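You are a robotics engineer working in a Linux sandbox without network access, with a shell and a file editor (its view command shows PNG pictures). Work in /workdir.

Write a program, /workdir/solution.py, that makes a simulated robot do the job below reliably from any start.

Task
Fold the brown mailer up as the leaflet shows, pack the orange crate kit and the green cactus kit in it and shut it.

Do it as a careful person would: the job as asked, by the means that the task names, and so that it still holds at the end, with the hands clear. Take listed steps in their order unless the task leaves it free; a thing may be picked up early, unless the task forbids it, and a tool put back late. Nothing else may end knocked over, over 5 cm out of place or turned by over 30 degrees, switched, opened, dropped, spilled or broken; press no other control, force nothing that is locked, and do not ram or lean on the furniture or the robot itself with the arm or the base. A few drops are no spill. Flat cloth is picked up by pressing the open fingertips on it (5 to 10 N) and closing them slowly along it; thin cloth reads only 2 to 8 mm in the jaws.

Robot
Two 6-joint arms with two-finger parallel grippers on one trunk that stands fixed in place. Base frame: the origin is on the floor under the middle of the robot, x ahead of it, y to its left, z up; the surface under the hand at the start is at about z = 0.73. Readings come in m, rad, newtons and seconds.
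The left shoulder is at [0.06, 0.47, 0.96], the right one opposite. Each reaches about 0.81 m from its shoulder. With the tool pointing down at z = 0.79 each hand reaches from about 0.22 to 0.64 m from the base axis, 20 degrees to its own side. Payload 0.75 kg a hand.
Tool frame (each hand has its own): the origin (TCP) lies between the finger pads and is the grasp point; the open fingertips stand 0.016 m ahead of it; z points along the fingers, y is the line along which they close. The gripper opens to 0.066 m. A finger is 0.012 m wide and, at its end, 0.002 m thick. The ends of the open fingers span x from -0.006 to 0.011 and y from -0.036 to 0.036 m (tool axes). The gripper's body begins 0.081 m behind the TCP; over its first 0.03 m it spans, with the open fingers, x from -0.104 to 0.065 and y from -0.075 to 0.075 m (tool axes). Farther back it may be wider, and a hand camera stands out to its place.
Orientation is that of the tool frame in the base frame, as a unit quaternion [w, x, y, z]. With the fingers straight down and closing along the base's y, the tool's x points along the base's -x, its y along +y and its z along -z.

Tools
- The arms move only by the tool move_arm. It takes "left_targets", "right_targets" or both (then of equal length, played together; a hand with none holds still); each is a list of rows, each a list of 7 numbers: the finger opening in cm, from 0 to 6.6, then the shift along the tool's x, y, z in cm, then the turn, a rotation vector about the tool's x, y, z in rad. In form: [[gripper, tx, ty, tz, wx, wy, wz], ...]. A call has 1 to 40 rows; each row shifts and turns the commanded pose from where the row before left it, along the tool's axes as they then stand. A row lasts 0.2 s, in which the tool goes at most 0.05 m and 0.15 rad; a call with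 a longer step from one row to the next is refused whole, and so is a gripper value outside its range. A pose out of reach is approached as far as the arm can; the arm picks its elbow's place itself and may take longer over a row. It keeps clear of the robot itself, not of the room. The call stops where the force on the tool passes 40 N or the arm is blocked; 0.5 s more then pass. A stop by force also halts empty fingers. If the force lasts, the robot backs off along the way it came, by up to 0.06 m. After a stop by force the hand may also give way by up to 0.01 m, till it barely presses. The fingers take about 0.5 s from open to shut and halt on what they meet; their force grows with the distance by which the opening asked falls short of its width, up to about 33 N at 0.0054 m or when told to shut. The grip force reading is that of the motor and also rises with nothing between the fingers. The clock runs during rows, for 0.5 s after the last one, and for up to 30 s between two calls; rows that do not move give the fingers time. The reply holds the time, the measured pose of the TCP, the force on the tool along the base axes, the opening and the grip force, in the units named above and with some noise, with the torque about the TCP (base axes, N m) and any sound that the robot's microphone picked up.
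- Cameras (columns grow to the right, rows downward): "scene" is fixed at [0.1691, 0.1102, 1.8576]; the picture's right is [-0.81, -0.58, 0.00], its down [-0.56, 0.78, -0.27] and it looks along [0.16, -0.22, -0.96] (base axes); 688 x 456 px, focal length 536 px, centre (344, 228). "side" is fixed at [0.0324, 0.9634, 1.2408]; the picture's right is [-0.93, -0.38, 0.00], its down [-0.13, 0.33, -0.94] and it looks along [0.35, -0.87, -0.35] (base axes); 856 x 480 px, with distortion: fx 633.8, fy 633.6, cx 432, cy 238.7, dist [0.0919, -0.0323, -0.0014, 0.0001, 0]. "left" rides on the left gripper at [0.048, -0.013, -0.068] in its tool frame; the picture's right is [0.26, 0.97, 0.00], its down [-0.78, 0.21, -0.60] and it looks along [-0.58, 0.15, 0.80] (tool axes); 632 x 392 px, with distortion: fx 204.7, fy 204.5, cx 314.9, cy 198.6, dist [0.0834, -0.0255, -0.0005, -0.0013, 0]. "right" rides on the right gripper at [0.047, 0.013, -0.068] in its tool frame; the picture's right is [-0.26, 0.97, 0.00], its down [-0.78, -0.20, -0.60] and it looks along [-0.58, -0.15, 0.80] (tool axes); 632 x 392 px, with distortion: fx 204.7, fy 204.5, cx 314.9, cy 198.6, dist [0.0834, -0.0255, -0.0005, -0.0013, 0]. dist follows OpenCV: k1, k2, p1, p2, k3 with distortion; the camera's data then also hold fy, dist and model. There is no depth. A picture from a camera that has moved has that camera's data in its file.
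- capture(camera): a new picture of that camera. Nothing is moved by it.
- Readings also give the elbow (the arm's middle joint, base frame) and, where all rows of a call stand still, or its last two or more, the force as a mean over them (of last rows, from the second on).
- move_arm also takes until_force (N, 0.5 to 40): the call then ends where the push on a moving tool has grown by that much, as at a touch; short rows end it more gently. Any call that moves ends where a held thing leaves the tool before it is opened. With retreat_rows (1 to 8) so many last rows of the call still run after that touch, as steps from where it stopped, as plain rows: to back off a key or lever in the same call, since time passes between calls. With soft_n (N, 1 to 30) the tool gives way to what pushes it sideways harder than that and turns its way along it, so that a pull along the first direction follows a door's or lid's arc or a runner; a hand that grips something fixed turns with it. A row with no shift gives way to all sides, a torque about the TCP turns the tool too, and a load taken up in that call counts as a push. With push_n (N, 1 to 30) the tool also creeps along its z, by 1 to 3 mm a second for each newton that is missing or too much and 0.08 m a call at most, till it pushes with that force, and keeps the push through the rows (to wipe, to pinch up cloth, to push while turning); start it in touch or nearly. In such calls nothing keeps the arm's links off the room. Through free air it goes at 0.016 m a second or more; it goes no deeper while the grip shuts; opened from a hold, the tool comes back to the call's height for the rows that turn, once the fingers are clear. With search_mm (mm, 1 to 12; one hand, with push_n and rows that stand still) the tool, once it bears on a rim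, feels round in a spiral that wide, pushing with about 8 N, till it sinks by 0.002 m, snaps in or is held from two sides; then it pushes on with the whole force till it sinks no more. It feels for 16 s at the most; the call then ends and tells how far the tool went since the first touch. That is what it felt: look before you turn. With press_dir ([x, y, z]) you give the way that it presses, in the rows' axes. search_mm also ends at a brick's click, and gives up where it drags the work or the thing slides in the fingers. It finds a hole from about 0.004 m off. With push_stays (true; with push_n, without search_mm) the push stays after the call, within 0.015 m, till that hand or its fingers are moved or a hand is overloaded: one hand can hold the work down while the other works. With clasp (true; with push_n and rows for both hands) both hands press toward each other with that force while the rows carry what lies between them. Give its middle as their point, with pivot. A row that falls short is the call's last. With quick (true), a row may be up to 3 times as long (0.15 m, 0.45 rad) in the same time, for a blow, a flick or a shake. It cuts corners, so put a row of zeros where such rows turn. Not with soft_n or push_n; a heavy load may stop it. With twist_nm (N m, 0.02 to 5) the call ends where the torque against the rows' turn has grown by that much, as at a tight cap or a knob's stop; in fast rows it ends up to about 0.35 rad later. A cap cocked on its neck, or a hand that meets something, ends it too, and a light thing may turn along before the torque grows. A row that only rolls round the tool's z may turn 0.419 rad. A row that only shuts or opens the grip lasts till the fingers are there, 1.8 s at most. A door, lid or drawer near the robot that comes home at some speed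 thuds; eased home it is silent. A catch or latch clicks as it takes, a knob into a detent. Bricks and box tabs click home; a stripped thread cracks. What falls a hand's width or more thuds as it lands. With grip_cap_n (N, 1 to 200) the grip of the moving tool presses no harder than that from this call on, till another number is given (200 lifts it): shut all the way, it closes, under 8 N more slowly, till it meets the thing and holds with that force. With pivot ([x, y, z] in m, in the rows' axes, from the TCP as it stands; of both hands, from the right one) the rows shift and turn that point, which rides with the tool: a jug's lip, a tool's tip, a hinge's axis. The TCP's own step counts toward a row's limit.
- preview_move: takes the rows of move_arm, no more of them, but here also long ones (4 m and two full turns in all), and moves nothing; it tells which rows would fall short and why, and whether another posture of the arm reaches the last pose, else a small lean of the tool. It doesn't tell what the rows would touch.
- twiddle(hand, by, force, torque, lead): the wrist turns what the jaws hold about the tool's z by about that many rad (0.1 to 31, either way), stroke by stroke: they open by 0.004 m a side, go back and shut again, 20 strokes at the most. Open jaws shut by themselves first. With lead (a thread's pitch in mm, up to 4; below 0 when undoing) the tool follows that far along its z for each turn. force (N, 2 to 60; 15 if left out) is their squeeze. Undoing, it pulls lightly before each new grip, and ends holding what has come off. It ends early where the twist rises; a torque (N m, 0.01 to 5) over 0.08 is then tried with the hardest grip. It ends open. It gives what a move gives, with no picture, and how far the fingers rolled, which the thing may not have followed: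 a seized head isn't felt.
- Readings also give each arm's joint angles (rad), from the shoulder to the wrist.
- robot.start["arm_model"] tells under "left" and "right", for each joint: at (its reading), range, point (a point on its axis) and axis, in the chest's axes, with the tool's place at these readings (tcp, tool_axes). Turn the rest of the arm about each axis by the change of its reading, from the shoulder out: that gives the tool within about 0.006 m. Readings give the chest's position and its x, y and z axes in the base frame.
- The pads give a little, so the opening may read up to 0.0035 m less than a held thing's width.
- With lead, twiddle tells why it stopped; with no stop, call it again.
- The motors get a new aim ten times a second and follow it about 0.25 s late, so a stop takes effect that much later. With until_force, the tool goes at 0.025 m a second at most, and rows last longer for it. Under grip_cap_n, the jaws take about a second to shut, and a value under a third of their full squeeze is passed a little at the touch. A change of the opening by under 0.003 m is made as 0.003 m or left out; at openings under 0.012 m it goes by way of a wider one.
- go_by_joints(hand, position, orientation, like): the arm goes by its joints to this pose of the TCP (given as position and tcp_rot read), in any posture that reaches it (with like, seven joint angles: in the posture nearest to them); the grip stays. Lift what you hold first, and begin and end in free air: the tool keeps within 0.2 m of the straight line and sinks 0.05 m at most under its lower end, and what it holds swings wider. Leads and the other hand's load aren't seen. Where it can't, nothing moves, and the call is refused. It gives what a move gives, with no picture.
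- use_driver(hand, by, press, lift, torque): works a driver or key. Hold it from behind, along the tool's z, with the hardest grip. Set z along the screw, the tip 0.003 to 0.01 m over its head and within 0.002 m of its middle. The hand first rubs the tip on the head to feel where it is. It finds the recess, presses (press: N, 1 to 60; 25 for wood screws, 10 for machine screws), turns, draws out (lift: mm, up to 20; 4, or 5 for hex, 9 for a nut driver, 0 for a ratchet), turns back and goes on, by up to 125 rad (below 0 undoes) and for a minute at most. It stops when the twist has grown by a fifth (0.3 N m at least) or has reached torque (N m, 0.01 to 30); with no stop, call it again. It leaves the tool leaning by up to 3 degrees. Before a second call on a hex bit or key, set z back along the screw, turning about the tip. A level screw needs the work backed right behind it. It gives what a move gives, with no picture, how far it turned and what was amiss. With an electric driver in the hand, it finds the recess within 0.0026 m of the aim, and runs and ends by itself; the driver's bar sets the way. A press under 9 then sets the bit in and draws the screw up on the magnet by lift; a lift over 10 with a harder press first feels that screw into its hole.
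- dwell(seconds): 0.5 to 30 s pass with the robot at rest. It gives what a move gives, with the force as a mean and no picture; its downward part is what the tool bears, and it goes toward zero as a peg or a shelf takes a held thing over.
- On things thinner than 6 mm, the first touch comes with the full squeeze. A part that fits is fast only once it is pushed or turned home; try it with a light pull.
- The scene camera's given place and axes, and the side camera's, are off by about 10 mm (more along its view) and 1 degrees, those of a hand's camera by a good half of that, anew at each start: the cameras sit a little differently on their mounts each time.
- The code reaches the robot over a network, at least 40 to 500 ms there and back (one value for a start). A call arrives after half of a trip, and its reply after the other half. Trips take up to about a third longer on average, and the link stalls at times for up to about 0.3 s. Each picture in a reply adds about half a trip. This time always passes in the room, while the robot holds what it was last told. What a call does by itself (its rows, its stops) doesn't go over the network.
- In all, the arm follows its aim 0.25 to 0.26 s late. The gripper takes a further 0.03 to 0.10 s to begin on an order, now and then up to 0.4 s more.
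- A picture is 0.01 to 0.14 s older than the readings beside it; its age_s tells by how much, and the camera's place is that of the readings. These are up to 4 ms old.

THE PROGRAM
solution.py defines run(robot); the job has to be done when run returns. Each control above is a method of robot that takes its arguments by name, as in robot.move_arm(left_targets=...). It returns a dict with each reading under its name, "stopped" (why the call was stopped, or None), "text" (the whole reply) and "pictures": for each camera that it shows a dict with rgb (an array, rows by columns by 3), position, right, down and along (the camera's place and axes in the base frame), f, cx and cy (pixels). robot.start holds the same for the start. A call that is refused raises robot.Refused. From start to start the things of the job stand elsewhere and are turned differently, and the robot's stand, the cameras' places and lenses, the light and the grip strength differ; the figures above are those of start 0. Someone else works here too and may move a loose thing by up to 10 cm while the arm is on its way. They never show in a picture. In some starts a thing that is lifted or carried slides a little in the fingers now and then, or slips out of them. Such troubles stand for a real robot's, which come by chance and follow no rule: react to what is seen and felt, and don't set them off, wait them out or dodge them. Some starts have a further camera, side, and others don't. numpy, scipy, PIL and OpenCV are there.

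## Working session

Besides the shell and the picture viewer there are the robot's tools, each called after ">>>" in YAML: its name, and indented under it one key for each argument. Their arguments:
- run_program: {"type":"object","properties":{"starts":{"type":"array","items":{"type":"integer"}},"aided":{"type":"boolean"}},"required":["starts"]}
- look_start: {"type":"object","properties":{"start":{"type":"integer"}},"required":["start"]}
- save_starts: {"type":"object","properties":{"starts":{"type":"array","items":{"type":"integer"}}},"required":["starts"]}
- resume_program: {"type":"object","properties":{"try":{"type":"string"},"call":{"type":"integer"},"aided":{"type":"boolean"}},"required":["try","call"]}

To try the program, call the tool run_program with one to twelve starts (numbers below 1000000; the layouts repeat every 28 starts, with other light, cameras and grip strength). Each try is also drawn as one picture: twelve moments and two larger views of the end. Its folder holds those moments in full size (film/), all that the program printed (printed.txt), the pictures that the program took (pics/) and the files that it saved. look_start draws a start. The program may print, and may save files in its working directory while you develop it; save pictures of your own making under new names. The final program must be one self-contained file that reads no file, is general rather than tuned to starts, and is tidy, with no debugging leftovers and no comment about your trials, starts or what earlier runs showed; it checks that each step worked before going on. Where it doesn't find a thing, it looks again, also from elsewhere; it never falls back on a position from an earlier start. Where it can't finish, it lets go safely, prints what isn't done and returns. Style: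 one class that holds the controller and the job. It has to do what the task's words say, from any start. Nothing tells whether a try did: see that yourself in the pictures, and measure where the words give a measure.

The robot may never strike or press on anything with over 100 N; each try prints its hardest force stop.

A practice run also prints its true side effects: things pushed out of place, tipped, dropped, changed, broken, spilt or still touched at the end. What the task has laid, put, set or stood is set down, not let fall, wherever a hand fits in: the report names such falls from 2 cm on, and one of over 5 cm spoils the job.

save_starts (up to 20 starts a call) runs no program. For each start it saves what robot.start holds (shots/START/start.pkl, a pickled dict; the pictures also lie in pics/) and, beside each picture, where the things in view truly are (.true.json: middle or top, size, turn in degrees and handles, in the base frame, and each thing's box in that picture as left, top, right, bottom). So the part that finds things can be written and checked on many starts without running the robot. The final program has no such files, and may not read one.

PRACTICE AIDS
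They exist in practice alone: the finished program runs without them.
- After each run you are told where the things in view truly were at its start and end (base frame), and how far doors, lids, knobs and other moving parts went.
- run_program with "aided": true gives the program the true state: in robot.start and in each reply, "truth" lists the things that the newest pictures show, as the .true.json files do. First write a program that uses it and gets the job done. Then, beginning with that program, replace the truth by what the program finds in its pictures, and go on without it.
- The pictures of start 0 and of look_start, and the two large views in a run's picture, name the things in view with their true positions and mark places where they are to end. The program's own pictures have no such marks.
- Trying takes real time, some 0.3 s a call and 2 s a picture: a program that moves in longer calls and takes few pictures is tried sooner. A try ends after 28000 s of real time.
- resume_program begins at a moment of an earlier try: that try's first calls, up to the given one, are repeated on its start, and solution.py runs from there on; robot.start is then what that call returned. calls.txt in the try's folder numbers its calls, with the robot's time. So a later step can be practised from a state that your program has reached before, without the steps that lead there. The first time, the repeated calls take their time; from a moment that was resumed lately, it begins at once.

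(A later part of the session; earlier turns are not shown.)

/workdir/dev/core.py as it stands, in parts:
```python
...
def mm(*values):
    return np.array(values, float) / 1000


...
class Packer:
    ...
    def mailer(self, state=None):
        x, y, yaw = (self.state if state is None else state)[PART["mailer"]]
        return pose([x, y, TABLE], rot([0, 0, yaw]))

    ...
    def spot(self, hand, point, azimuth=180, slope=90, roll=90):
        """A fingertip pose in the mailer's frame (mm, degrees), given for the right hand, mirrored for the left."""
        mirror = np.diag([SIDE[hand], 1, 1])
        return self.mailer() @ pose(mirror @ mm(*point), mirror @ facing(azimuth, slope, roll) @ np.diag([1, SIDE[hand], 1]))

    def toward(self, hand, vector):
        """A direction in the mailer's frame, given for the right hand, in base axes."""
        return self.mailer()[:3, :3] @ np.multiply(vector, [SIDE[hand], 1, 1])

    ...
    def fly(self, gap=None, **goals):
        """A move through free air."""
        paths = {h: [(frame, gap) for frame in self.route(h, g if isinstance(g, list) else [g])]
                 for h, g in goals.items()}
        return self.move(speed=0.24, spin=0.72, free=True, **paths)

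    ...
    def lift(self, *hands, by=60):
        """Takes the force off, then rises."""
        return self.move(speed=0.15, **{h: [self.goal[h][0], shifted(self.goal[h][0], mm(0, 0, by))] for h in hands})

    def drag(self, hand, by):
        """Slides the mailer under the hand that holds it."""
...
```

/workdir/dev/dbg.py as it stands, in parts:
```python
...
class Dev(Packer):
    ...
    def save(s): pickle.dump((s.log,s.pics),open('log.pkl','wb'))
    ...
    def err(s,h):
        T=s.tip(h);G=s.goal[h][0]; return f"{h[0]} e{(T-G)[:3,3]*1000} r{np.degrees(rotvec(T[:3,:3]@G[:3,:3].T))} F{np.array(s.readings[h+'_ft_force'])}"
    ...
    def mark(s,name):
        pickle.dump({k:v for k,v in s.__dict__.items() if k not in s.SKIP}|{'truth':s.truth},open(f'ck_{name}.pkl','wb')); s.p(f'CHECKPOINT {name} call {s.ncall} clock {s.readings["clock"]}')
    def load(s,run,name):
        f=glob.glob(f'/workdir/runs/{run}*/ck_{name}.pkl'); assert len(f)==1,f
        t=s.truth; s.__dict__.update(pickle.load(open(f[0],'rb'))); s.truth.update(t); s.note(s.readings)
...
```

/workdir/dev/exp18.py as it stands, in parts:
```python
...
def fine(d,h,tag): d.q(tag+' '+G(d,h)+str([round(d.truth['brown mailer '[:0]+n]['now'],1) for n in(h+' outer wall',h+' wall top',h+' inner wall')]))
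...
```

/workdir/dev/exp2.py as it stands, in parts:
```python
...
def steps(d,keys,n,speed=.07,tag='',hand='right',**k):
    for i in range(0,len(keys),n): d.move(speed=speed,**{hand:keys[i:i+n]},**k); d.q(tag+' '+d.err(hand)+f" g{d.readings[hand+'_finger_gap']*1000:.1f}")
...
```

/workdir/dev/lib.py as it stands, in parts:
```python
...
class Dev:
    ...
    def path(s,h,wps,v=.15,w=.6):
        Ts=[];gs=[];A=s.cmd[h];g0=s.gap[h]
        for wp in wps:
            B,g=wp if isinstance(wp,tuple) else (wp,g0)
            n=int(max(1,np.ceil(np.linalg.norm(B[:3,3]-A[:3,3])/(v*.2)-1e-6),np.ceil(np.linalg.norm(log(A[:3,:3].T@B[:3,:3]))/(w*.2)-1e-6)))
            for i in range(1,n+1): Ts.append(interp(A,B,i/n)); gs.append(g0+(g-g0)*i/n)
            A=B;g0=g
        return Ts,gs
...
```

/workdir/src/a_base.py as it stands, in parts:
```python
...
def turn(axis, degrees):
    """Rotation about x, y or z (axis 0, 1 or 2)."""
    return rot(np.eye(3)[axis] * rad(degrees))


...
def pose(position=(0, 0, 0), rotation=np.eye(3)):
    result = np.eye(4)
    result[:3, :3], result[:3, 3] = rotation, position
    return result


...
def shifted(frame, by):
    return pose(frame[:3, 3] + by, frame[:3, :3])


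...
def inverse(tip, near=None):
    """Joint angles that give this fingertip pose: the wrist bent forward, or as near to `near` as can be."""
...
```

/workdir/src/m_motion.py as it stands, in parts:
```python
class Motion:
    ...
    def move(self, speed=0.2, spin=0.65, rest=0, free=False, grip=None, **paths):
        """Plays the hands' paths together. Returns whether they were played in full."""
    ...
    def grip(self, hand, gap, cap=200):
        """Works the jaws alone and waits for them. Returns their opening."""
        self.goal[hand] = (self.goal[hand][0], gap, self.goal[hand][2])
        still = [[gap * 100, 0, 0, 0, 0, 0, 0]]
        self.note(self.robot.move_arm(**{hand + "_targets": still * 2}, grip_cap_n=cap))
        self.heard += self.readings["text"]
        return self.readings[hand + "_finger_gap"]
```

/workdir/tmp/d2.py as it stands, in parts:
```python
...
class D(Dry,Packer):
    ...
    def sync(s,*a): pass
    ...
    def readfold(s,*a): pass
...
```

View /workdir/runs/058_start49/film.png

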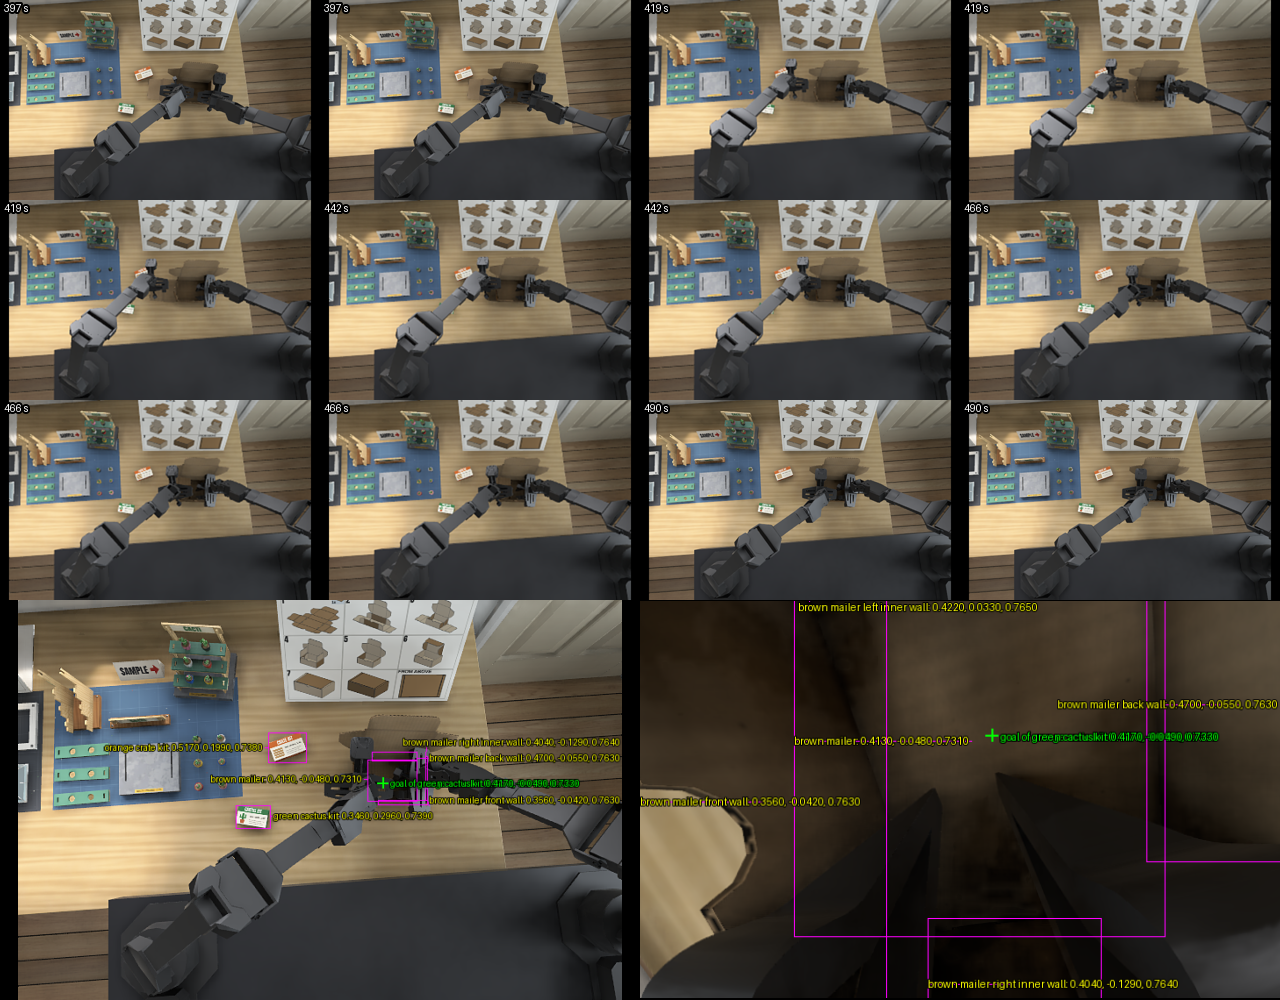

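```bash
cd /workdir && cat dev/exp2.py | head -20; cat dev/exp8.py | head -12; grep -n "def hold2" -A12 dev/exp6.py; cat dev/D dev/L
cat > dev/exp21.py <<'E'
from exp20 import *
def tamp(d,h):
    d.sync(); T=d.goal[h][0]
    d.move(speed=.1,**{h:shifted(T,mm(0,0,55))}); d.grip(h,0); fine(d,h,'above')
    k=lambda z,F=0:(d.spot(h,(84.5,-5,z),180,88,0+90),0,[0,0,-F])
    d.fly(**{h:k(80)[0]})
    for F in (0,4,8,14,20):
        d.move(speed=.04,rest=2,**{h:k(66,F)}); fine(d,h,f'F{F} '+d.err(h))
        if 'click' in d.heard: break
    d.move(speed=.1,**{h:k(90)}); fine(d,h,'up'); d.mark('tamped')
E
cat > solution.py <<'E'
import sys; sys.path.insert(0,'/workdir/dev')
from dbg import *
import exp21 as X
def run(robot):
    d=Dev(robot)
    try: d.load('058_start49','leftlatched'); d.ncall=274; d.heard=''; X.tamp(d,'left')
    except RuntimeError: pass
    finally: d.save()
E
```

```text
from core import *
from exp1 import calibrate,relook,VIEWS
def start(d,x=.34,y=-.03):
    d.fly(left=d.spot('left',(100,0,100)),right=d.spot('right',(170,0,100)))
    d.hold('left',d.spot('left',(30,45,3),185,65,80)); d.q('held')
    d.drag('left',np.r_[x-d.state[-3],y-d.state[-2],0]); d.q('dragged'); d.lift('left',by=25)
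def steps(d,keys,n,speed=.07,tag='',hand='right',**k):
    for i in range(0,len(keys),n): d.move(speed=speed,**{hand:keys[i:i+n]},**k); d.q(tag+' '+d.err(hand)+f" g{d.readings[hand+'_finger_gap']*1000:.1f}")
def pinch_wing(d,lean,y=180):
    key=d.swinger('right','wing',y+3,90); pitch0=d.fold.get('back',0)+d.fold.get('lid',0)
    def wk(back,pitch,gap=0,depth=22):
        return d.spot('right',d.on('right','wing',(76.5+depth,y,1.5),{'back':back,'lid':pitch-back,'wing':90}),90,90-(pitch-pitch0)-lean,0),gap
    d.move(speed=.15,right=[key(75,45,15),key(72,8),key(45,15)]); d.q('under')
    d.fold['right wing']=90; b=d.fold.get('back',0)
    d.move(speed=.08,right=[key(45,a,gap=g) for a,g in((35,.06),(55,.05),(70,.04))]+[wk(b,pitch0,.02,30),wk(b,pitch0,.012),wk(b,pitch0,0)],rest=4)
    d.q(f"pinched g{d.readings['right_finger_gap']*1000:.1f} f{d.readings['right_grasp_force']}")
    return wk
def lift_lid(d,top=70):
    d.hold('left',d.spot('left',(40,170,3),150,55,60))
    d.fly(gap=OPEN,right=d.spot('right',(135,120,70),180,79,90)); relook(d,'right'); d.sync(True)
from exp7 import *
def G(d,h): return f"g{d.readings[h+'_finger_gap']*1000:.1f} f{d.readings[h+'_grasp_force']} "
def stand(d,h,holder=(2,-8,180,64,180),top=100):
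    o=HANDS[h=='left']; d.sync()
    d.fly(gap=OPEN,**{h:d.spot(h,(190,0,110),180,79,90),o:d.spot(o,(holder[0]+5,holder[1],100),*holder[2:])})
    hold2(d,o,d.spot(o,(*holder[:2],3),*holder[2:]))
    d.pry(h,o,d.swinger(h,'inner',0,90),62,78,10); d.q('released'); need(d,own(h,'inner'),15)
    at=sweeper(d,h,'inner',0,90,62,14)
    d.move(speed=.1,**{h:[at(25,off=10,depth=-10),at(25,off=10)]})
    steps(d,[at(a) for a in np.linspace(28,top,8)],8,hand=h)
    d.move(speed=.12,**{h:[at(a) for a in (75,50)]+[at(45,depth=-25)]}); d.fold[own(h,'inner')]=52
    d.fly(gap=OPEN,**{h:d.spot(h,(200,-10,75),180,70,90)}); d.q('L'); d.mark(h+'stood')
12:def hold2(d,h,frame,gap=.04,force=18):
13-    d.fly(gap=gap,**{h:shifted(frame,mm(0,0,25))}); d.move(speed=.06,**{h:[frame,(frame,gap,[0,0,-force])]})
14-def lever(d,h,name,place,roll,reach,tops=(26,36,36),grip=15,down=19):
15-    _,point,axis,_=PANELS[own('right',name)]; out=np.array([-axis[1],axis[0],0]); O=d.toward(h,out)
16-    az=np.degrees(np.arctan2(-out[1],-out[0]))
17-    key=lambda r,z,sl:d.swinger(h,name,place,roll,sl)(r,0,z)[0]
18-    F=[0,0,-down]; G=lambda:f"g{d.readings[h+'_finger_gap']*1000:.1f} f{d.readings[h+'_grasp_force']} "+d.err(h)
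19-    d.fly(gap=OPEN,**{h:key(reach+9,20,81)}); d.move(speed=.04,**{h:[key(reach+9,-1.5,81),key(reach-9,-1.5,81)]}); d.q('edge '+G())
20-    pad=d.tip(h); o=pad[:3,3]+pad[:3,1]*np.sign(pad[:3,1]@O)*.033; o[2]=TABLE
21-    def at(a,gap=.065):
22-        R=d.spot(h,(0,0,0),az,87.4+a,roll)[:3,:3]; ac=R[:,1]*np.sign(R[:,1]@O)
23-        return pose(o-ac*.033 if a<0 else o-O*.0655+[0,0,.003]+ac*gap/2,R)
24-    d.move(**{h:[(at(-5),OPEN,np.multiply(F,.5)),(at(-2),OPEN,F),(at(0),OPEN,F)]})
#!/bin/bash
# dev/D module 'setup' 'code'...   dry run without finger-contact noise
m=$1; shift
X=$m python3 /workdir/tmp/d2.py "d.readings['right_grasp_force']=0;d.readings['left_grasp_force']=0" "$@" 2>&1 | sed -E 's/ [lr].f[+-]\/[a-z]+=[-0-9]+//g' | awk '(NF>4 && !/^==/) || /Error/' | cut -c1-170
#!/bin/bash
# L run [from] [to]: compact log
f=$(ls -d /workdir/runs/$(printf %03d ${1%%_*})_*${2:-}* | head -1)/log.txt
sed -E 's/ r\[[^]]*\]//g; s/\[ +/[/g; s/ +/ /g; s/ \]/]/g; s/ 0\.73[12] / /' $f | cut -c1-230 | sed -n "${3:-1},${4:-400}p"
```

>>> resume_program:
  try: "058_start49"
  call: 274
  aided: true

```text
start 49: the program ran to its end; ended at 498 s after 6 calls; force stops 0; side effects: mailer is still touched; mailer flap is still touched; picture: runs/059_start49/film.png
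truly, at the start (base frame, m): brown mailer middle [0.297, -0.045, 0.731], turned -93.0 degrees; orange crate kit middle [0.491, 0.193, 0.738], turned -96.0 degrees; brown mailer inside top [0.301, -0.046, 0.733], turned -93.0 degrees; green cactus kit middle [0.346, 0.296, 0.739], turned -103.0 degrees; pink-potted cactus middle [0.43, 0.365, 0.753], turned -81.0 degrees; blue-potted cactus middle [0.49, 0.365, 0.745], turned -63.0 degrees; yellow-potted cactus middle [0.49, 0.425, 0.747], turned -72.0 degrees; red-potted cactus middle [0.43, 0.425, 0.745], turned -90.0 degrees; white-potted cactus middle [0.55, 0.365, 0.749], turned -45.0 degrees; black-potted cactus middle [0.55, 0.425, 0.753], turned -54.0 degrees; bare slate base middle [0.487, 0.55, 0.738], turned -90.0 degrees; brown mailer front wall middle [0.209, -0.04, 0.731], turned to 0.0 degrees (shut 90.0, open 0.0); brown mailer right outer wall middle [0.29, -0.165, 0.731], turned to -0.0 degrees (shut 90.0, open 0.0); brown mailer back wall middle [0.385, -0.051, 0.731], turned to -0.0 degrees (shut 90.0, open 0.0); brown mailer right front ear middle [0.204, -0.15, 0.731], turned to -0.0 degrees (shut 90.0, open 0.0); brown mailer right wall top middle [0.288, -0.2, 0.731], turned to 0.0 degrees (shut 90.0, open 0.0)
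truly, at the end (base frame, m): brown mailer middle [0.413, -0.048, 0.731], turned -96.0 degrees; orange crate kit middle [0.517, 0.199, 0.738], turned -74.0 degrees; brown mailer inside top [0.417, -0.049, 0.733], turned -96.0 degrees; green cactus kit middle [0.346, 0.296, 0.739], turned -103.0 degrees; brown mailer left wall top middle [0.422, 0.036, 0.795], turned to 80.6 degrees (shut 90.0, open 0.0); brown mailer front wall middle [0.356, -0.042, 0.763], turned to 89.1 degrees (shut 90.0, open 0.0); brown mailer right inner wall middle [0.404, -0.129, 0.764], turned to 97.2 degrees (shut 90.0, open 0.0); brown mailer right front ear middle [0.372, -0.129, 0.762], turned to 89.5 degrees (shut 90.0, open 0.0); brown mailer left inner wall middle [0.422, 0.033, 0.765], turned to 98.7 degrees (shut 90.0, open 0.0); brown mailer left outer wall middle [0.423, 0.04, 0.763], turned to 89.6 degrees (shut 90.0, open 0.0); brown mailer right outer wall middle [0.403, -0.136, 0.763], turned to 89.6 degrees (shut 90.0, open 0.0); brown mailer back wall middle [0.47, -0.055, 0.763], turned to 87.4 degrees (shut 90.0, open 0.0); brown mailer left lid wing middle [0.5, 0.043, 0.847], turned to 0.1 degrees (shut 90.0, open 0.0); brown mailer left back ear middle [0.455, 0.033, 0.763], turned to 89.5 degrees (shut 90.0, open 0.0); brown mailer left front ear middle [0.39, 0.04, 0.762], turned to 89.5 degrees (shut 90.0, open 0.0); brown mailer right wall top middle [0.404, -0.133, 0.795], turned to 82.1 degrees (shut 90.0, open 0.0)
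truly, parts that move: brown mailer front wall turns from 90 (shut) to 0 (open) degrees: 0 at the start, 0 to 89.1 on the way, 89.1 at the end; brown mailer right outer wall turns from 90 (shut) to 0 (open) degrees: -0 at the start, -0 to 89.9 on the way, 89.6 at the end; brown mailer back wall turns from 90 (shut) to 0 (open) degrees: -0 at the start, -0 to 91.2 on the way, 87.4 at the end; brown mailer right front ear turns from 90 (shut) to 0 (open) degrees: -0 at the start, -0 to 89.6 on the way, 89.5 at the end; brown mailer right wall top turns from 90 (shut) to 0 (open) degrees: 0 at the start, 0 to 82.1 on the way, 82.1 at the end; brown mailer right inner wall turns from 90 (shut) to 0 (open) degrees: 98 at the start, 97.2 to 98 on the way, 97.2 at the end; brown mailer left back ear turns from 90 (shut) to 0 (open) degrees: 90.1 at the start, 73.2 to 90.1 on the way, 89.5 at the end; brown mailer right back ear turns from 90 (shut) to 0 (open) degrees: 89.6 at the start, 89.5 to 89.6 on the way, 89.5 at the end
```

```bash
cd /workdir && dev/L 59 | sed -E 's/ (tf|row|rwt|riw|rlw|rbe|rfe)=[-0-9]+//g' | cut -c1-190
```

```text
276 492s above g0.0 f23.5 [89.7, 76.2, 103.0] | 0.413 -0.048 -96.0 0 bw=88 fw=88 lbe=90 lfe=90 liw=103 low=90 lwt=76
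278 495s F0 l e[-0.1 2.1 -0.1] F[-6.8 9. 4.] g0.0 f23.6 [89.7, 76.7, 102.4] | 0.413 -0.048 -96.0 0 bw=87 fw=88 lbe=90 lfe=90 liw=102 low=90 lwt=77
 TEXT heard: click, click
279 496s F4 l e[0. 1.9 -0.4] F[-7.9 9.7 8.6] g0.0 f24.1 [89.9, 80.6, 98.7] | 0.413 -0.048 -96.0 0 bw=87 fw=89 lbe=90 lfe=90 liw=99 low=90 lwt=81
280 498s up g0.0 f23.9 [89.6, 80.6, 98.7] | 0.413 -0.048 -96.0 0 bw=87 fw=89 lbe=90 lfe=90 liw=99 low=90 lwt=81
CHECKPOINT tamped call 280 clock 497.8
```

```bash
cd /workdir && cat tmp/d2.py | cut -c1-220; sed -n 1,137p dev/geo.py | cut -c1-200 | head -140; python3 - <<'E'
import pickle
t=pickle.load(open('/workdir/runs/059_start49/ck_tamped.pkl','rb'))
for k in ('orange crate kit','green cactus kit','lid','tuck flap','left lid wing','right lid wing','inside top'): print(k,t['truth'].get(k))
print(t['fold'])
E
```

```text
import sys,os; sys.path.insert(0,'/workdir/dev')
from geo import *
import importlib
X=importlib.import_module(os.environ.get('X','exp4'))
class D(Dry,Packer):
    def q(s,*a): pass
    def pic(s,*a): pass
    def err(s,h): return ''
    def dwell(s,t): pass
    def p(s,*a): pass
    def mark(s,*a): pass
    def sync(s,*a): pass
    def grip(s,h,g,cap=200): s.goal[h]=(s.goal[h][0],g,s.goal[h][2]); return g
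    def readfold(s,*a): pass
X.relook=lambda *a:None
d=D(R0(21)); d.verbose=bool(os.environ.get('V')); d.begin(.38,-.045,-90)
UP={'back':75,'lid':-12,'front':75,'right wing':65}|{f'{h} {e} ear':87 for h in HANDS for e in('front','back')}
d.fly(gap=OPEN,**{h:d.spot(h,(150,0,170),180,85,90) for h in HANDS})
for f in sys.argv[1:]:
    print('==',f); exec(f if '(' in f or '=' in f else f'X.{f}(d)'); print(d.rows*.2,'s')
if os.environ.get('SHOW'): d.show(*map(int,os.environ['SHOW'].split(',')))
"""dry run: kinematics and clearances of the job's paths, no simulator"""
import pickle,os
from core import *
import core
from scipy.spatial import cKDTree
np.set_printoptions(precision=1,suppress=True,linewidth=190)
def boxpts(x,y,z,step=8):
    g=[np.linspace(a,b,max(2,int((b-a)/step)+1)) for a,b in(x,y,z)]
    P=np.stack(np.meshgrid(*g),-1).reshape(-1,3)
    return P[np.any([np.isin(P[:,i],(g[i][0],g[i][-1])) for i in range(3)],0)]
def parts(hand,gap):
    out={}
    for s,n in((1,'f+'),(-1,'f-')):
        P=[]
        for d in np.r_[0:30:2,30:98:5]:
            w=4.8+min(d,75)*.31; t=2+min(d,75)*.39
            for u in np.linspace(-1,1,5):
                P+= [(u*w,s*gap*500,-d),(u*max(4.8,w*.45),s*(gap*500+t),-d)]
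        out[n]=np.array(P)
    out['rail']=boxpts((-23,17),(-75,75),(-131,-97))
    out['d405']=np.vstack([boxpts((-110,-62),(-22,22),(-166,-100)),boxpts((-62,-20),(-15,15),(-150,-125))])
    out['cam']=boxpts((34,60),np.array((-12,12))+13*SIDE[hand],(-104,-80))
    out['body']=boxpts((-25,25),(-30,30),(-230,-131),12)
    return {k:v/1000 for k,v in out.items()}
def panel_pts(name,step=.003):
    o=np.array(PANELS[name][3],np.float32)/1000; lo,hi=o.min(0),o.max(0)
    G=np.stack(np.meshgrid(*[np.linspace(a,b,int((b-a)/step)+2) for a,b in zip(lo,hi)]),-1).reshape(-1,2)
    G=G[[cv2.pointPolygonTest(o*1000,tuple(map(float,g*1000)),True)>-.1 for g in G]]
    return np.c_[G,np.full(len(G),.0015)]
PP={n:panel_pts(n) for n in PANELS}; TREES={n:cKDTree(p) for n,p in PP.items()}
def clear(hand,T,gap,M,fold,lim=8,skip=()):
    res={}; F=panel_frames(fold)
    for k,P in parts(hand,gap).items():
        W=apply(T,P)
        if k[0]!='f':
            z=(W[:,2].min()-TABLE)*1000
            if z<lim: res[k,'table']=z
        d=np.hypot(np.maximum(W[:,0]-.18,0),np.maximum(W[:,2]-.835,0)).min()*1000
        if d<lim+5: res[k,'plate']=d
        for n in PANELS:
            if n in skip or (k[0]=='f' and np.allclose(F[n],np.eye(4))): continue
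            d=TREES[n].query(apply(inv(M@F[n]),W),distance_upper_bound=.03)[0].min()*1000-1.5
            if d<(lim if k[0]!='f' else lim/2): res[k,n]=d
    return res
def hands_apart(A,B):
    a,b=[np.vstack([apply(T,p) for p in parts(h,g).values()]) for h,(T,g) in zip(HANDS,(A,B))]
    return cKDTree(a).query(b)[0].min()*1000
def draw(items,M,fold,views=((-90,35),(0,10),(-90,90)),size=520,scale=1000,centre=(0,.02,.08)):
    ims=[]; F=panel_frames(fold)
    for az,el in views:
        e=np.array([np.cos(rad(az))*np.cos(rad(el)),np.sin(rad(az))*np.cos(rad(el)),np.sin(rad(el))]); r=np.array([-np.sin(rad(az)),np.cos(rad(az)),0]); u=np.cross(e,r)
        px=lambda P:np.round(np.c_[(P-centre)@r,-(P-centre)@u]*scale+size/2).astype(np.int32)
        im=np.full((size,size,3),255,np.uint8)
        for n in PANELS: cv2.polylines(im,[px(apply(F[n],corners(n,.0015)))],True,(30,90,160),1,cv2.LINE_AA)
        for h,T,g in items:
            for k,P in parts(h,g).items(): cv2.polylines(im,[cv2.convexHull(px(apply(inv(M)@T,P)))],True,(200,0,0) if h=='left' else (0,130,0),1,cv2.LINE_AA)
        ims.append(im)
    return np.hstack(ims)
class R0:
    class Refused(Exception): pass
    def __init__(s,n): s.start=pickle.load(open(f'/workdir/shots/{n%28}/start.pkl','rb'))
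class Dry:
    """mixin: replaces motion and sight"""
    verbose=True
    def begin(s,x,y,yaw): s.state[-3:]=x,y,rad(yaw); s.rows=0; s.n=0; s.cmd={}; s.snaps=[]
    def p(s,*a): print(*a)
    def move(s,speed=.2,spin=.65,rest=0,free=False,**paths):
        import traceback
        extra={k:paths.pop(k) for k in list(paths) if k not in HANDS}
        rows={h:s.sampled(h,p if isinstance(p,list) else [p],speed,spin) for h,p in paths.items()}
        N=max(map(len,rows.values())); s.rows+=N+rest+3; s.n+=1; worst={}; msg=[]; hh=ca=1e3; lo={h:np.full(6,9.) for h in rows}; hi={h:-lo[h] for h in rows}; jump=0
        for i in range(N):
            for h,r in rows.items():
                s.goal[h]=T,g,f=r[min(i,len(r)-1)]; q=inverse(inv(s.shoulder[h])@T,s.joints[h]); jump=max(jump,np.abs(q-s.joints[h]).max()); s.joints[h]=s.planned[h]=q
                lo[h]=np.minimum(lo[h],q); hi[h]=np.maximum(hi[h],q)
                s.cmd[h]=s.shoulder[h]@forward(q+GIVE*(forward(q)[1].T@f))[0],g
                for k,d in clear(h,T,g,s.mailer(),s.fold).items(): worst[(h[0],)+k]=min(d,worst.get((h[0],)+k,99))
            hh=min(hh,hands_apart(*[s.goal[h][:2] for h in HANDS]))
            if hh<70 and len(s.cmd)==2: ca=min(ca,hands_apart(*[s.cmd[h] for h in HANDS]))
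        for h in rows:
            if lo[h][2]<.55: msg.append(f'{h} REACH q3={lo[h][2]:.2f}')
            if lo[h][4]<.26 and hi[h][4]>-.26: msg.append(f'{h} SING q5={lo[h][4]:.2f}..{hi[h][4]:.2f}')
            if hi[h][1]>1.14: msg.append(f'{h} Q2LIM {hi[h][1]:.2f}')
            if hi[h][4]>2.1 or lo[h][4]<-1.75: msg.append(f'{h} Q5LIM')
            for j in(3,5):
                if max(hi[h][j],-lo[h][j])>2.9: msg.append(f'{h} Q{j+1}LIM {lo[h][j]:.2f}..{hi[h][j]:.2f}')
        if jump>.45: msg.append(f'JUMP {jump:.2f}')
        if hh<20 or ca<12: msg.append(f'HANDS {hh:.0f} cmd {ca:.0f}')
        st=[f'{f.name}:{f.lineno}' for f in traceback.extract_stack()[:-1] if f.name not in('<module>','run')][-2:]
        c=' '.join(f"{a}.{b}/{''.join(w[0] for w in n.split()) if ' ' in n else n}={d:.0f}" for (a,b,n),d in worst.items())
        if s.verbose or msg or c: print(s.n,'>'.join(st),''.join(h[0] for h in rows),N,*msg,c)
        s.snaps.append(([(h,*s.goal[h][:2]) for h in HANDS],s.mailer(),dict(s.fold)))
        return True
    def tip(s,hand,joints=None,state=None): return s.shoulder[hand]@forward(s.joints[hand] if joints is None else joints)[0]
    def show(s,*ns,**k): cv2.imwrite('/workdir/tmp/a.png',np.vstack([draw(*s.snaps[n-1],**k) for n in ns]))
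def cloud(hand,T,gap,every=3): return np.vstack([apply(T,p[::every]) for p in parts(hand,gap).values()])
def card(M,fold,raised=True):
    F=panel_frames(fold); P=[apply(M@F[n],PP[n][::2]) for n in PANELS if not np.allclose(F[n],np.eye(4))]
    return np.vstack(P) if P else np.zeros((0,3))
def kin_margin(d,h,T):
    q=inverse(inv(d.shoulder[h])@T,np.array([0,0,1.5,0,1.,0]))
    return min((q[2]-.55)*100,(1.15-q[1])*200,(abs(q[4])-.26)*100,(2.1-q[4])*100,(2.9-abs(q[5]))*100,(2.9-abs(q[3]))*100)
def search_holder(d,h,others,folds,ranges,n=1500,gap=0,top=5,z=3):
    """others: (pose,gap) of the other hand; folds: fold dicts; ranges: x,y,az,slope,roll"""
    o='left' if h=='right' else 'right'; M=d.mailer()
    TH=cKDTree(np.vstack([cloud(o,k[0],k[1]) for k in others])); C=np.vstack([card(M,f) for f in folds]+[np.full((1,3),9.)]); TC=cKDTree(C)
    PS=parts(h,gap); P=np.vstack([p[::3] for p in PS.values()]); B=np.vstack([p[::3] for k,p in PS.items() if k[0]!='f'])
    def score(v):
        T=d.spot(h,(v[0],v[1],z),*v[2:]); k=kin_margin(d,h,T)
        if k<0: return (k,k,0,0,0)
        W=apply(T,P); b=apply(T,B)
        s=(k+15,TH.query(W,distance_upper_bound=.06)[0].min()*1000-8,TC.query(W,distance_upper_bound=.06)[0].min()*1000,min((b[:,2].min()-TABLE)*1000,np.hypot(np.maximum(W[:,0]-.18,0),np.maximum(W[:,2
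        return (min(s),*s)
    R=np.array(ranges,float); rng=np.random.default_rng(0); V=rng.uniform(R[:,0],R[:,1],(n//2,5)); S=[score(v) for v in V]
    for it in range(10):
        best=np.argsort([-s[0] for s in S])[:12]; N=np.clip(V[rng.choice(best,n//20)]+rng.normal(0,1,(n//20,5))*(R[:,1]-R[:,0])*.06,R[:,0],R[:,1])
        V=np.vstack([V,N]); S+=[score(v) for v in N]
    shown=[]
    for i in np.argsort([-s[0] for s in S]):
        if all(np.abs((V[i]-u)/(R[:,1]-R[:,0]+1e-6)).max()>.25 for u in shown):
            shown.append(V[i]); print(np.round(V[i]),'min,kin+15,hand-8,card,table',np.round(S[i]))
            if len(shown)>=top: break
def best_orientation(d,h,point,fold,ranges,other=None,touch=(),n=500,gap=0,near=None):
    """orientation with most clearance; fingers may touch the panels in `touch`"""
    M=d.mailer(); F=panel_frames(fold); PS=parts(h,gap)
    def tree(names): return cKDTree(np.vstack([apply(M@F[k],PP[k]) for k in names if not np.allclose(F[k],np.eye(4))]+[np.full((1,3),9.)]))
    TA=tree(PANELS); TF=tree([k for k in PANELS if k not in touch]); TH=cKDTree(cloud(*other)) if other else None
    B=np.vstack([p[::2] for k,p in PS.items() if k[0]!='f']); Fi=np.vstack([p[::2] for k,p in PS.items() if k[0]=='f'])
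    def score(v):
        T=d.spot(h,point,*v); k=kin_margin(d,h,T); b=apply(T,B); f=apply(T,Fi)
        s=(k+12,TA.query(b,distance_upper_bound=.05)[0].min()*1000,TF.query(f,distance_upper_bound=.05)[0].min()*1000+12,(b[:,2].min()-TABLE)*1000,TH.query(b,distance_upper_bound=.06)[0].min()*1000-8 
        return (min(min(s),25)-(0 if near is None else .08*norm(v-near)),*s)
    R=np.array(ranges,float); rng=np.random.default_rng(0); V=rng.uniform(R[:,0],R[:,1],(n//2,3)); S=[score(v) for v in V]
    for it in range(8):
        best=np.argsort([-s[0] for s in S])[:6]; N=np.clip(V[rng.choice(best,n//16)]+rng.normal(0,1,(n//16,3))*(R[:,1]-R[:,0])*.04,R[:,0],R[:,1])
        V=np.vstack([V,N]); S+=[score(v) for v in N]
    i=np.argmax([s[0] for s in S]); print(np.round(point),np.round(V[i]),'kin+12,body,finger+12,table,hand-8',np.round(S[i][1:])); return V[i]
orange crate kit {'name': 'orange crate kit', 'centre': [0.517, 0.199, 0.738], 'size': [0.085, 0.05, 0.017], 'yaw': -74.0, 'tilt': 0, 'foot_top_z': [0.73, 0.747]}
green cactus kit {'name': 'green cactus kit', 'centre': [0.346, 0.296, 0.739], 'size': [0.075, 0.045, 0.018], 'yaw': -103.0, 'tilt': 0, 'foot_top_z': [0.73, 0.748]}
lid {'name': 'brown mailer lid', 'centre': [0.482, -0.056, 0.848], 'moves': 'turns', 'axis': [-0.11, -0.99, 0.0], 'pivot': [0.471, -0.055, 0.794], 'now': -8.1, 'shut_open': [90.0, 0.0]}
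tuck flap {'name': 'brown mailer tuck flap', 'centre': [0.48, -0.054, 0.931], 'handles': [[0.482, -0.054, 0.951]], 'moves': 'turns', 'axis': [-0.12, -0.99, 0.0], 'pivot': [0.476, -0.053, 0.903], 'now': -0.7, 'shut_open': [90.0, 0.0]}
left lid wing {'name': 'brown mailer left lid wing', 'centre': [0.5, 0.043, 0.847], 'handles': [[0.506, 0.065, 0.858]], 'moves': 'turns', 'axis': [0.31, -0.03, 0.95], 'pivot': [0.497, 0.02, 0.845], 'now': 0.1, 'shut_open': [90.0, 0.0]}
right lid wing {'name': 'brown mailer right lid wing', 'centre': [0.465, -0.152, 0.849], 'handles': [[0.466, -0.175, 0.86]], 'moves': 'turns', 'axis': [-0.14, 0.01, -0.99], 'pivot': [0.465, -0.129, 0.847], 'now': -5.0, 'shut_open': [90.0, 0.0]}
inside top None
{'right wing': -5.1, 'back': 91.1, 'front': 87.9, 'lid': -8.2, 'right back ear': 89.5, 'right front ear': 89.5, 'left back ear': 73.2, 'left front ear': 70.4, 'right top': 81.3, 'right inner': 98.0, 'right outer': 89.6, 'tuck': -0.7, 'left outer': 31.5, 'left top': 0, 'left inner': 0, 'left wing': 0.2}
```

```bash
cd /workdir && cat > dev/exp22.py <<'E'
from exp21 import *
BOX={'back':88,'lid':-8,'front':89}|{f'{h} {n}':a for h in HANDS for n,a in (('front ear',90),('back ear',90),('outer',90),('top',82),('inner',98))}
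def clear_off(d):
    d.lift('right',by=90); d.sync()
    d.fly(left=d.spot('left',(170,-30,150),180,85,90),right=[d.spot('right',(120,-20,150),180,75,150),d.spot('right',(200,-20,150),180,85,90)]); d.fold=dict(BOX)
def pack(d,h,kit,x,slope=72,roll=0,y=-10):
    c,yaw,width=kit; M=d.mailer(); hold=inv(M)@d.spot(h,(0,y,7),90,slope,roll)
    put=M@pose(mm(x,0,3))@hold
    q=lambda T:inverse(inv(d.shoulder[h])@T)
    get=min((pose([*c[:2],TABLE],turn(2,yaw+a))@hold for a in(-90,90)),key=lambda T:abs(q(T)[5]-q(put)[5]))
    up=lambda T,z:shifted(T,mm(0,0,z))
    d.fly(gap=OPEN,**{h:[up(get,110),up(get,35)]}); d.move(speed=.08,rest=1,**{h:get}); g=d.grip(h,0,12); d.q(f'gripped {g} '+d.err(h))
    d.move(**{h:up(get,110)}); d.sync(); put=d.mailer()@pose(mm(x,0,3))@hold
    d.fly(**{h:[up(put,110)@pose(mm(0,0,-10)),put@pose(mm(0,0,-80))]}); d.move(speed=.08,rest=2,**{h:up(put,-1)}); d.q('down '+d.err(h))
    d.grip(h,width+.007); d.move(speed=.1,**{h:put@pose(mm(0,0,-95))}); d.q('packed')
def kit(d,n):
    t=d.truth[n]; d.p(n,t['centre'],t['yaw'],t['tilt']); return t['centre'],t['yaw'],t['size'][1]
def packing(d):
    clear_off(d); pack(d,'left',kit(d,'orange crate kit'),25); pack(d,'left',kit(d,'green cactus kit'),-30)
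    d.fly(left=d.spot('left',(200,-20,170),180,85,90)); kit(d,'orange crate kit'); kit(d,'green cactus kit'); d.pic('scene'); d.mark('packed')
def tuck(d,h,top=110,heading=190,up=1):
    d.sync(); d.readfold('back','lid','tuck')
    at=lambda a,back=0:nip(d,h,'tuck',(57,254),heading,{'tuck':a},up,back)
    d.fly(gap=.045,**{h:[shifted(at(0,70),mm(0,0,20)),at(0,50)]}); d.move(speed=.1,**{h:at(0)}); d.q('at '+d.err(h)); d.pic(h); d.grip(h,0); d.q('pinched '+G(d,h)+d.err(h))
    steps(d,[at(a) for a in np.linspace(0,top,12)[1:]],4,hand=h); r=.6*(top-15)
    steps(d,[at(a) for a in np.linspace(top,r,6)[1:]],6,hand=h); d.grip(h,.03); d.move(speed=.15,**{h:at(r,70)}); d.q('tucked'); d.fold['tuck']=r
    d.fly(**{h:d.spot(h,(200,20,200),180,70,45)}); d.mark('tucked')
def wings(d,heading=242,top=100):
    d.sync(); d.readfold('back','lid','tuck','left wing','right wing')
    at=lambda h,a,back=0:nip(d,h,'wing',(114,184),heading,{'wing':a},back=back)
    w={h:d.fold.get(own(h,'wing'),0) for h in HANDS}
    d.fly(gap=.04,**{h:[at(h,w[h],55),at(h,w[h])] for h in HANDS}); d.move(rest=5,**{h:(at(h,w[h]),0) for h in HANDS}); d.q('pinched '+G(d,'left')+G(d,'right'))
    r=.6*(top-15)
    for h in HANDS:
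        steps(d,[at(h,a) for a in np.linspace(w[h],top,10)[1:]],5,hand=h); steps(d,[at(h,a) for a in np.linspace(top,r,6)[1:]],6,hand=h); d.fold[own(h,'wing')]=r
    d.move(rest=3,**{h:(at(h,r),.03) for h in HANDS}); d.move(speed=.15,**{h:at(h,r,55) for h in HANDS}); d.q('winged'); d.mark('winged')
E
S="d.begin(.413,-.048,-96); d.fold=dict(X.BOX)"
dev/D exp22 "$S" "X.pack(d,'left',([.517,.199],-74,.05),25)" "X.pack(d,'left',([.346,.296],-103,.045),-30)"; echo; dev/D exp22 "$S" "X.pack(d,'left',([.517,.199],-74,.05),25,78,180,-3)" "X.pack(d,'left',([.346,.296],-103,.045),-30,78,180,-3)"
for a in "'right',110,190,1" "'right',110,190,-1" "'left',110,190,1" "'left',110,190,-1"; do echo $a; dev/D exp22 "$S" "X.tuck(d,$a)"; done; echo wings; dev/D exp22 "$S; d.fold['tuck']=57" "X.wings(d)"
```

```text
2 pack:12 l 3 left Q2LIM 1.16 
4 pack:14>fly:608 l 18 left REACH q3=0.20 left Q2LIM 1.20 HANDS 2 cmd 1000 l.rail/tuck=-0
5 pack:14 l 6 left REACH q3=0.40 left Q2LIM 1.30 HANDS 20 cmd 1000 l.d405/lid=6
6 pack:15 l 5 left REACH q3=0.49 left Q2LIM 1.22 HANDS 20 cmd 1000 
11 pack:14 l 6 l.d405/lid=6

4 pack:14>fly:608 l 17 left REACH q3=0.20 left Q2LIM 1.26 HANDS 1 cmd 1000 l.d405/tuck=2 l.rail/tuck=-0
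5 pack:14 l 6 left REACH q3=0.20 left Q2LIM 1.39 HANDS 6 cmd 1000 
6 pack:15 l 5 left REACH q3=0.20 left Q2LIM 1.36 HANDS 2 cmd 1000 
'right',110,190,1
3 tuck:25>steps:8 r 8 right Q6LIM -3.01..-2.25
4 tuck:25>steps:8 r 8 right Q6LIM -3.12..3.05 JUMP 6.17 
'right',110,190,-1
'left',110,190,1
4 tuck:25>steps:8 l 8 left Q6LIM -3.09..3.08 JUMP 6.17 
6 tuck:26>steps:8 l 10 left Q6LIM -3.04..3.12 JUMP 6.16 
7 tuck:26 l 3 left Q6LIM -3.14..-3.11 JUMP 6.26 
8 tuck:27>fly:608 l 36 left Q6LIM -3.01..0.44 
'left',110,190,-1
wings
```

```bash
cd /workdir && python3 - <<'E'
s=open('dev/exp22.py').read()
s=s.replace("    d.lift('right',by=90); d.sync()\n","    d.sync(); d.fly(left=d.spot('left',(200,-30,150),180,85,90)); d.drag('right',np.r_[.375-d.state[-3],0-d.state[-2],0]); d.q('dragged'); d.lift('right',by=90); d.sync()\n")
s=s.replace("def tuck(d,h,top=110,heading=190,up=1)","def tuck(d,h,top=110,heading=190,up=-1)")
s+='''
def all1(d): packing(d); tuck(d,'right'); wings(d)
'''
open('dev/exp22.py','w').write(s)
E
S="d.begin(.375,0,-96); d.fold=dict(X.BOX)"
dev/D exp22 "$S" "X.pack(d,'left',([.517,.199],-74,.05),25)" "X.pack(d,'left',([.346,.296],-103,.045),-30)" "d.fly(left=d.spot('left',(200,-20,170),180,85,90))" "X.tuck(d,'right')" "X.wings(d)"
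cat > solution.py <<'E'
import sys; sys.path.insert(0,'/workdir/dev')
from dbg import *
import exp22 as X
def run(robot):
    d=Dev(robot)
    try: d.load('059_start49','tamped'); d.ncall=280; d.heard=''; X.all1(d)
    except RuntimeError: pass
    finally: d.save()
E
```

```text
1 pack:12>fly:608 l 17 l.rail/lw=0
2 pack:12 l 3 left Q2LIM 1.16 l.rail/lw=-0
3 pack:13 l 3 l.rail/lw=0
4 pack:14>fly:608 l 18 l.cam/tuck=-1 l.cam/lid=7 l.rail/tuck=-0
5 pack:14 l 6 l.d405/lid=6
11 pack:14 l 6 l.d405/lid=6
```

```bash
cd /workdir && python3 - <<'E'
s=open('dev/exp22.py').read()
s=s.replace("0-d.state[-2]","-.025-d.state[-2]").replace(".375-d.state[-3]",".37-d.state[-3]")
s=s.replace("[up(put,110)@pose(mm(0,0,-10)),put@pose(mm(0,0,-80))]","[shifted(put@pose(mm(0,0,-95)),d.toward(h,mm(180,-20,0))),put@pose(mm(0,0,-85))]")
open('dev/exp22.py','w').write(s)
E
S="d.begin(.37,-.025,-96); d.fold=dict(X.BOX)"
dev/D exp22 "$S" "X.pack(d,'left',([.517,.199],-74,.05),25)" "X.pack(d,'left',([.346,.296],-103,.045),-30)" "d.fly(left=d.spot('left',(200,-20,170),180,85,90))" "X.tuck(d,'right')" "X.wings(d)"
```

```text
2 pack:12 l 3 left Q2LIM 1.16 
5 pack:14 l 6 l.d405/lid=6
11 pack:14 l 6 l.d405/lid=6
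```

>>> resume_program:
  try: "059_start49"
  call: 280
  aided: true

```text
start 49: the program ran to its end; ended at 594 s after 43 calls; force stops 0; side effects: none; picture: runs/060_start49/film.png
truly, at the start (base frame, m): brown mailer middle [0.297, -0.045, 0.731], turned -93.0 degrees; orange crate kit middle [0.491, 0.193, 0.738], turned -96.0 degrees; brown mailer inside top [0.301, -0.046, 0.733], turned -93.0 degrees; green cactus kit middle [0.346, 0.296, 0.739], turned -103.0 degrees; pink-potted cactus middle [0.43, 0.365, 0.753], turned -81.0 degrees; blue-potted cactus middle [0.49, 0.365, 0.745], turned -63.0 degrees; yellow-potted cactus middle [0.49, 0.425, 0.747], turned -72.0 degrees; red-potted cactus middle [0.43, 0.425, 0.745], turned -90.0 degrees; white-potted cactus middle [0.55, 0.365, 0.749], turned -45.0 degrees; black-potted cactus middle [0.55, 0.425, 0.753], turned -54.0 degrees; bare slate base middle [0.487, 0.55, 0.738], turned -90.0 degrees; brown mailer front wall middle [0.209, -0.04, 0.731], turned to 0.0 degrees (shut 90.0, open 0.0); brown mailer right outer wall middle [0.29, -0.165, 0.731], turned to -0.0 degrees (shut 90.0, open 0.0); brown mailer back wall middle [0.385, -0.051, 0.731], turned to -0.0 degrees (shut 90.0, open 0.0); brown mailer right front ear middle [0.204, -0.15, 0.731], turned to -0.0 degrees (shut 90.0, open 0.0); brown mailer right wall top middle [0.288, -0.2, 0.731], turned to 0.0 degrees (shut 90.0, open 0.0)
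truly, at the end (base frame, m): brown mailer middle [0.41, -0.027, 0.731], turned -98.0 degrees; orange crate kit middle [0.393, -0.052, 0.741], turned 171.0 degrees; brown mailer inside top [0.413, -0.027, 0.733], turned -98.0 degrees; green cactus kit middle [0.405, 0.003, 0.742], turned 170.0 degrees; brown mailer right lid wing middle [0.432, -0.123, 0.849], turned to 48.4 degrees (shut 90.0, open 0.0); brown mailer left lid wing middle [0.459, 0.059, 0.849], turned to 49.5 degrees (shut 90.0, open 0.0); brown mailer tuck flap middle [0.442, -0.031, 0.925], turned to 40.9 degrees (shut 90.0, open 0.0); brown mailer left wall top middle [0.422, 0.058, 0.795], turned to 80.8 degrees (shut 90.0, open 0.0); brown mailer right wall top middle [0.397, -0.111, 0.795], turned to 82.5 degrees (shut 90.0, open 0.0); brown mailer lid middle [0.463, -0.034, 0.849], turned to 1.2 degrees (shut 90.0, open 0.0); brown mailer left outer wall middle [0.422, 0.061, 0.763], turned to 89.6 degrees (shut 90.0, open 0.0); brown mailer left inner wall middle [0.421, 0.054, 0.765], turned to 98.4 degrees (shut 90.0, open 0.0); brown mailer right outer wall middle [0.397, -0.114, 0.763], turned to 89.6 degrees (shut 90.0, open 0.0); brown mailer right inner wall middle [0.398, -0.107, 0.764], turned to 96.8 degrees (shut 90.0, open 0.0); brown mailer left front ear middle [0.391, 0.062, 0.762], turned to 89.5 degrees (shut 90.0, open 0.0); brown mailer front wall middle [0.353, -0.018, 0.763], turned to 89.5 degrees (shut 90.0, open 0.0)
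truly, parts that move: brown mailer front wall turns from 90 (shut) to 0 (open) degrees: 0 at the start, 0 to 89.5 on the way, 89.5 at the end; brown mailer right outer wall turns from 90 (shut) to 0 (open) degrees: -0 at the start, -0 to 89.6 on the way, 89.6 at the end; brown mailer back wall turns from 90 (shut) to 0 (open) degrees: -0 at the start, -0 to 91.2 on the way, 90.7 at the end; brown mailer right front ear turns from 90 (shut) to 0 (open) degrees: -0 at the start, -0 to -0 on the way, -0 at the end; brown mailer right wall top turns from 90 (shut) to 0 (open) degrees: 0 at the start, 0 to 82.5 on the way, 82.5 at the end; brown mailer left inner wall turns from 90 (shut) to 0 (open) degrees: 103.6 at the start, 98.4 to 103.6 on the way, 98.4 at the end; brown mailer left wall top turns from 90 (shut) to 0 (open) degrees: 75.6 at the start, 75.6 to 80.8 on the way, 80.8 at the end; brown mailer left outer wall turns from 90 (shut) to 0 (open) degrees: 89.7 at the start, 89.6 to 89.9 on the way, 89.6 at the end
```

```bash
cd /workdir && cat > dev/K <<'E'
#!/bin/bash
# compact log without the wall angles
/workdir/dev/L "$@" | sed -E 's/ ([lr](ow|wt|iw|be|fe))=[-0-9]+//g' | cut -c1-170
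E
chmod +x dev/K; dev/K 60
```

```text
282 501s dragged | 0.358 -0.019 -96.0 0 bw=89 fw=88 lid=-8 rlw=-5
orange crate kit [0.517, 0.199, 0.738] -74.0 0
287 514s gripped 0.0494 l e[-1.8 -1.5 -1.8] F[-6.9 6.3 2.3] | 0.362 -0.02 -95.0 0 rlw=-5
290 523s down l e[-1.4 -3.3 7.3] F[-5.7 11.2 6.7] | 0.37 -0.024 -95.0 0 bw=90 fw=89 lid=-8 rlw=-5
292 526s packed | 0.369 -0.023 -96.0 0 bw=90 fw=89 lid=-8 rlw=-5 tf=-1
green cactus kit [0.346, 0.296, 0.739] -103.0 0
295 533s gripped 0.0444 l e[2.9 -9.1 -3.2] F[-3.1 2. 2.6] | 0.369 -0.023 -96.0 0 lid=-8 rlw=-5
298 541s down l e[-1. -4.1 6.] F[-5.8 11.1 9.8] | 0.372 -0.026 -95.0 0 bw=90 fw=89 lid=-8 rlw=-5
300 544s packed | 0.371 -0.023 -96.0 0 bw=90 fw=89 lid=-8 rlw=-5 tf=-1
orange crate kit [0.358, -0.049, 0.741] 173.0 0
green cactus kit [0.368, 0.006, 0.742] 172.0 0
CHECKPOINT packed call 302 clock 545.5
304 551s at r e[-0.7 1.3 1.2] F[-6.5 -3.5 2.7] | 0.371 -0.023 -96.0 0 bw=90 lid=-8 rlw=-5 tf=-1
306 553s pinched g1.8 f33.0 r e[0.2 1.8 0.5] F[-3.2 -3.3 2.8] | 0.371 -0.023 -96.0 0 bw=90 lid=-8 rlw=-5
307 555s r e[-1.6 1.9 1.8] F[5.2 2.8 0.8] g2.0 | 0.395 -0.025 -96.0 0 bw=90 lid=4 rlw=-5 tf=26
308 558s r e[-0.6 2. 1.] F[2. 0.5 4.] g2.0 | 0.418 -0.027 0.733 -96.0 1 bw=91 fw=89 lid=12 rlw=-5 tf=57
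309 560s r e[-2.1 2.2 1.4] F[-4.9 -3.1 5.3] g2.0 | 0.42 -0.028 0.734 -96.0 2 bw=91 fw=89 lid=12 rlw=-5 tf=86
310 562s r e[1.8 -0.2 -0.4] F[-0.4 -0.4 -0.4] g1.8 | 0.41 -0.029 -96.0 0 bw=91 fw=89 lid=7 rlw=-5 tf=41
312 565s tucked | 0.409 -0.029 -97.0 0 bw=91 lid=2 rlw=-5 tf=41
CHECKPOINT tucked call 313 clock 568.6
315 575s pinched g1.8 f33.4 g1.8 f33.4 | 0.409 -0.029 -97.0 0 bw=91 lid=1 rlw=-6 tf=41
316 577s l e[-2. 1.4 -1.1] F[-5. 7.6 -0.8] g1.8 | 0.409 -0.029 -97.0 0 bw=91 llw=55 lid=1 rlw=-5 tf=41
317 580s l e[-2.5 0. -1.4] F[-6. 9.5 0.] g1.8 | 0.409 -0.029 -97.0 0 bw=91 llw=99 lid=1 rlw=-5 tf=41
318 582s l e[-0.1 0.4 -0.9] F[5.6 -7.5 -3.2] g1.8 | 0.41 -0.028 -98.0 0 bw=91 llw=52 lid=1 rlw=-6 tf=41
319 585s r e[-2.1 1.1 0.8] F[-5.4 -6.7 0.9] g1.8 | 0.409 -0.028 -99.0 1 bw=91 llw=53 lid=1 rlw=51 tf=41
320 588s r e[-1. 0.1 0.6] F[-4.1 -8.5 0.9] g1.8 | 0.409 -0.027 -99.0 0 bw=91 llw=53 lid=1 rlw=98 tf=41
321 590s r e[-0.5 2.6 0.7] F[6.2 7.9 -3.4] g1.8 | 0.409 -0.026 -98.0 0 bw=91 llw=53 lid=1 rlw=49 tf=41
323 594s winged | 0.41 -0.027 -98.0 0 fw=90 llw=50 lid=1 rlw=48 tf=41
CHECKPOINT winged call 323 clock 593.6
```

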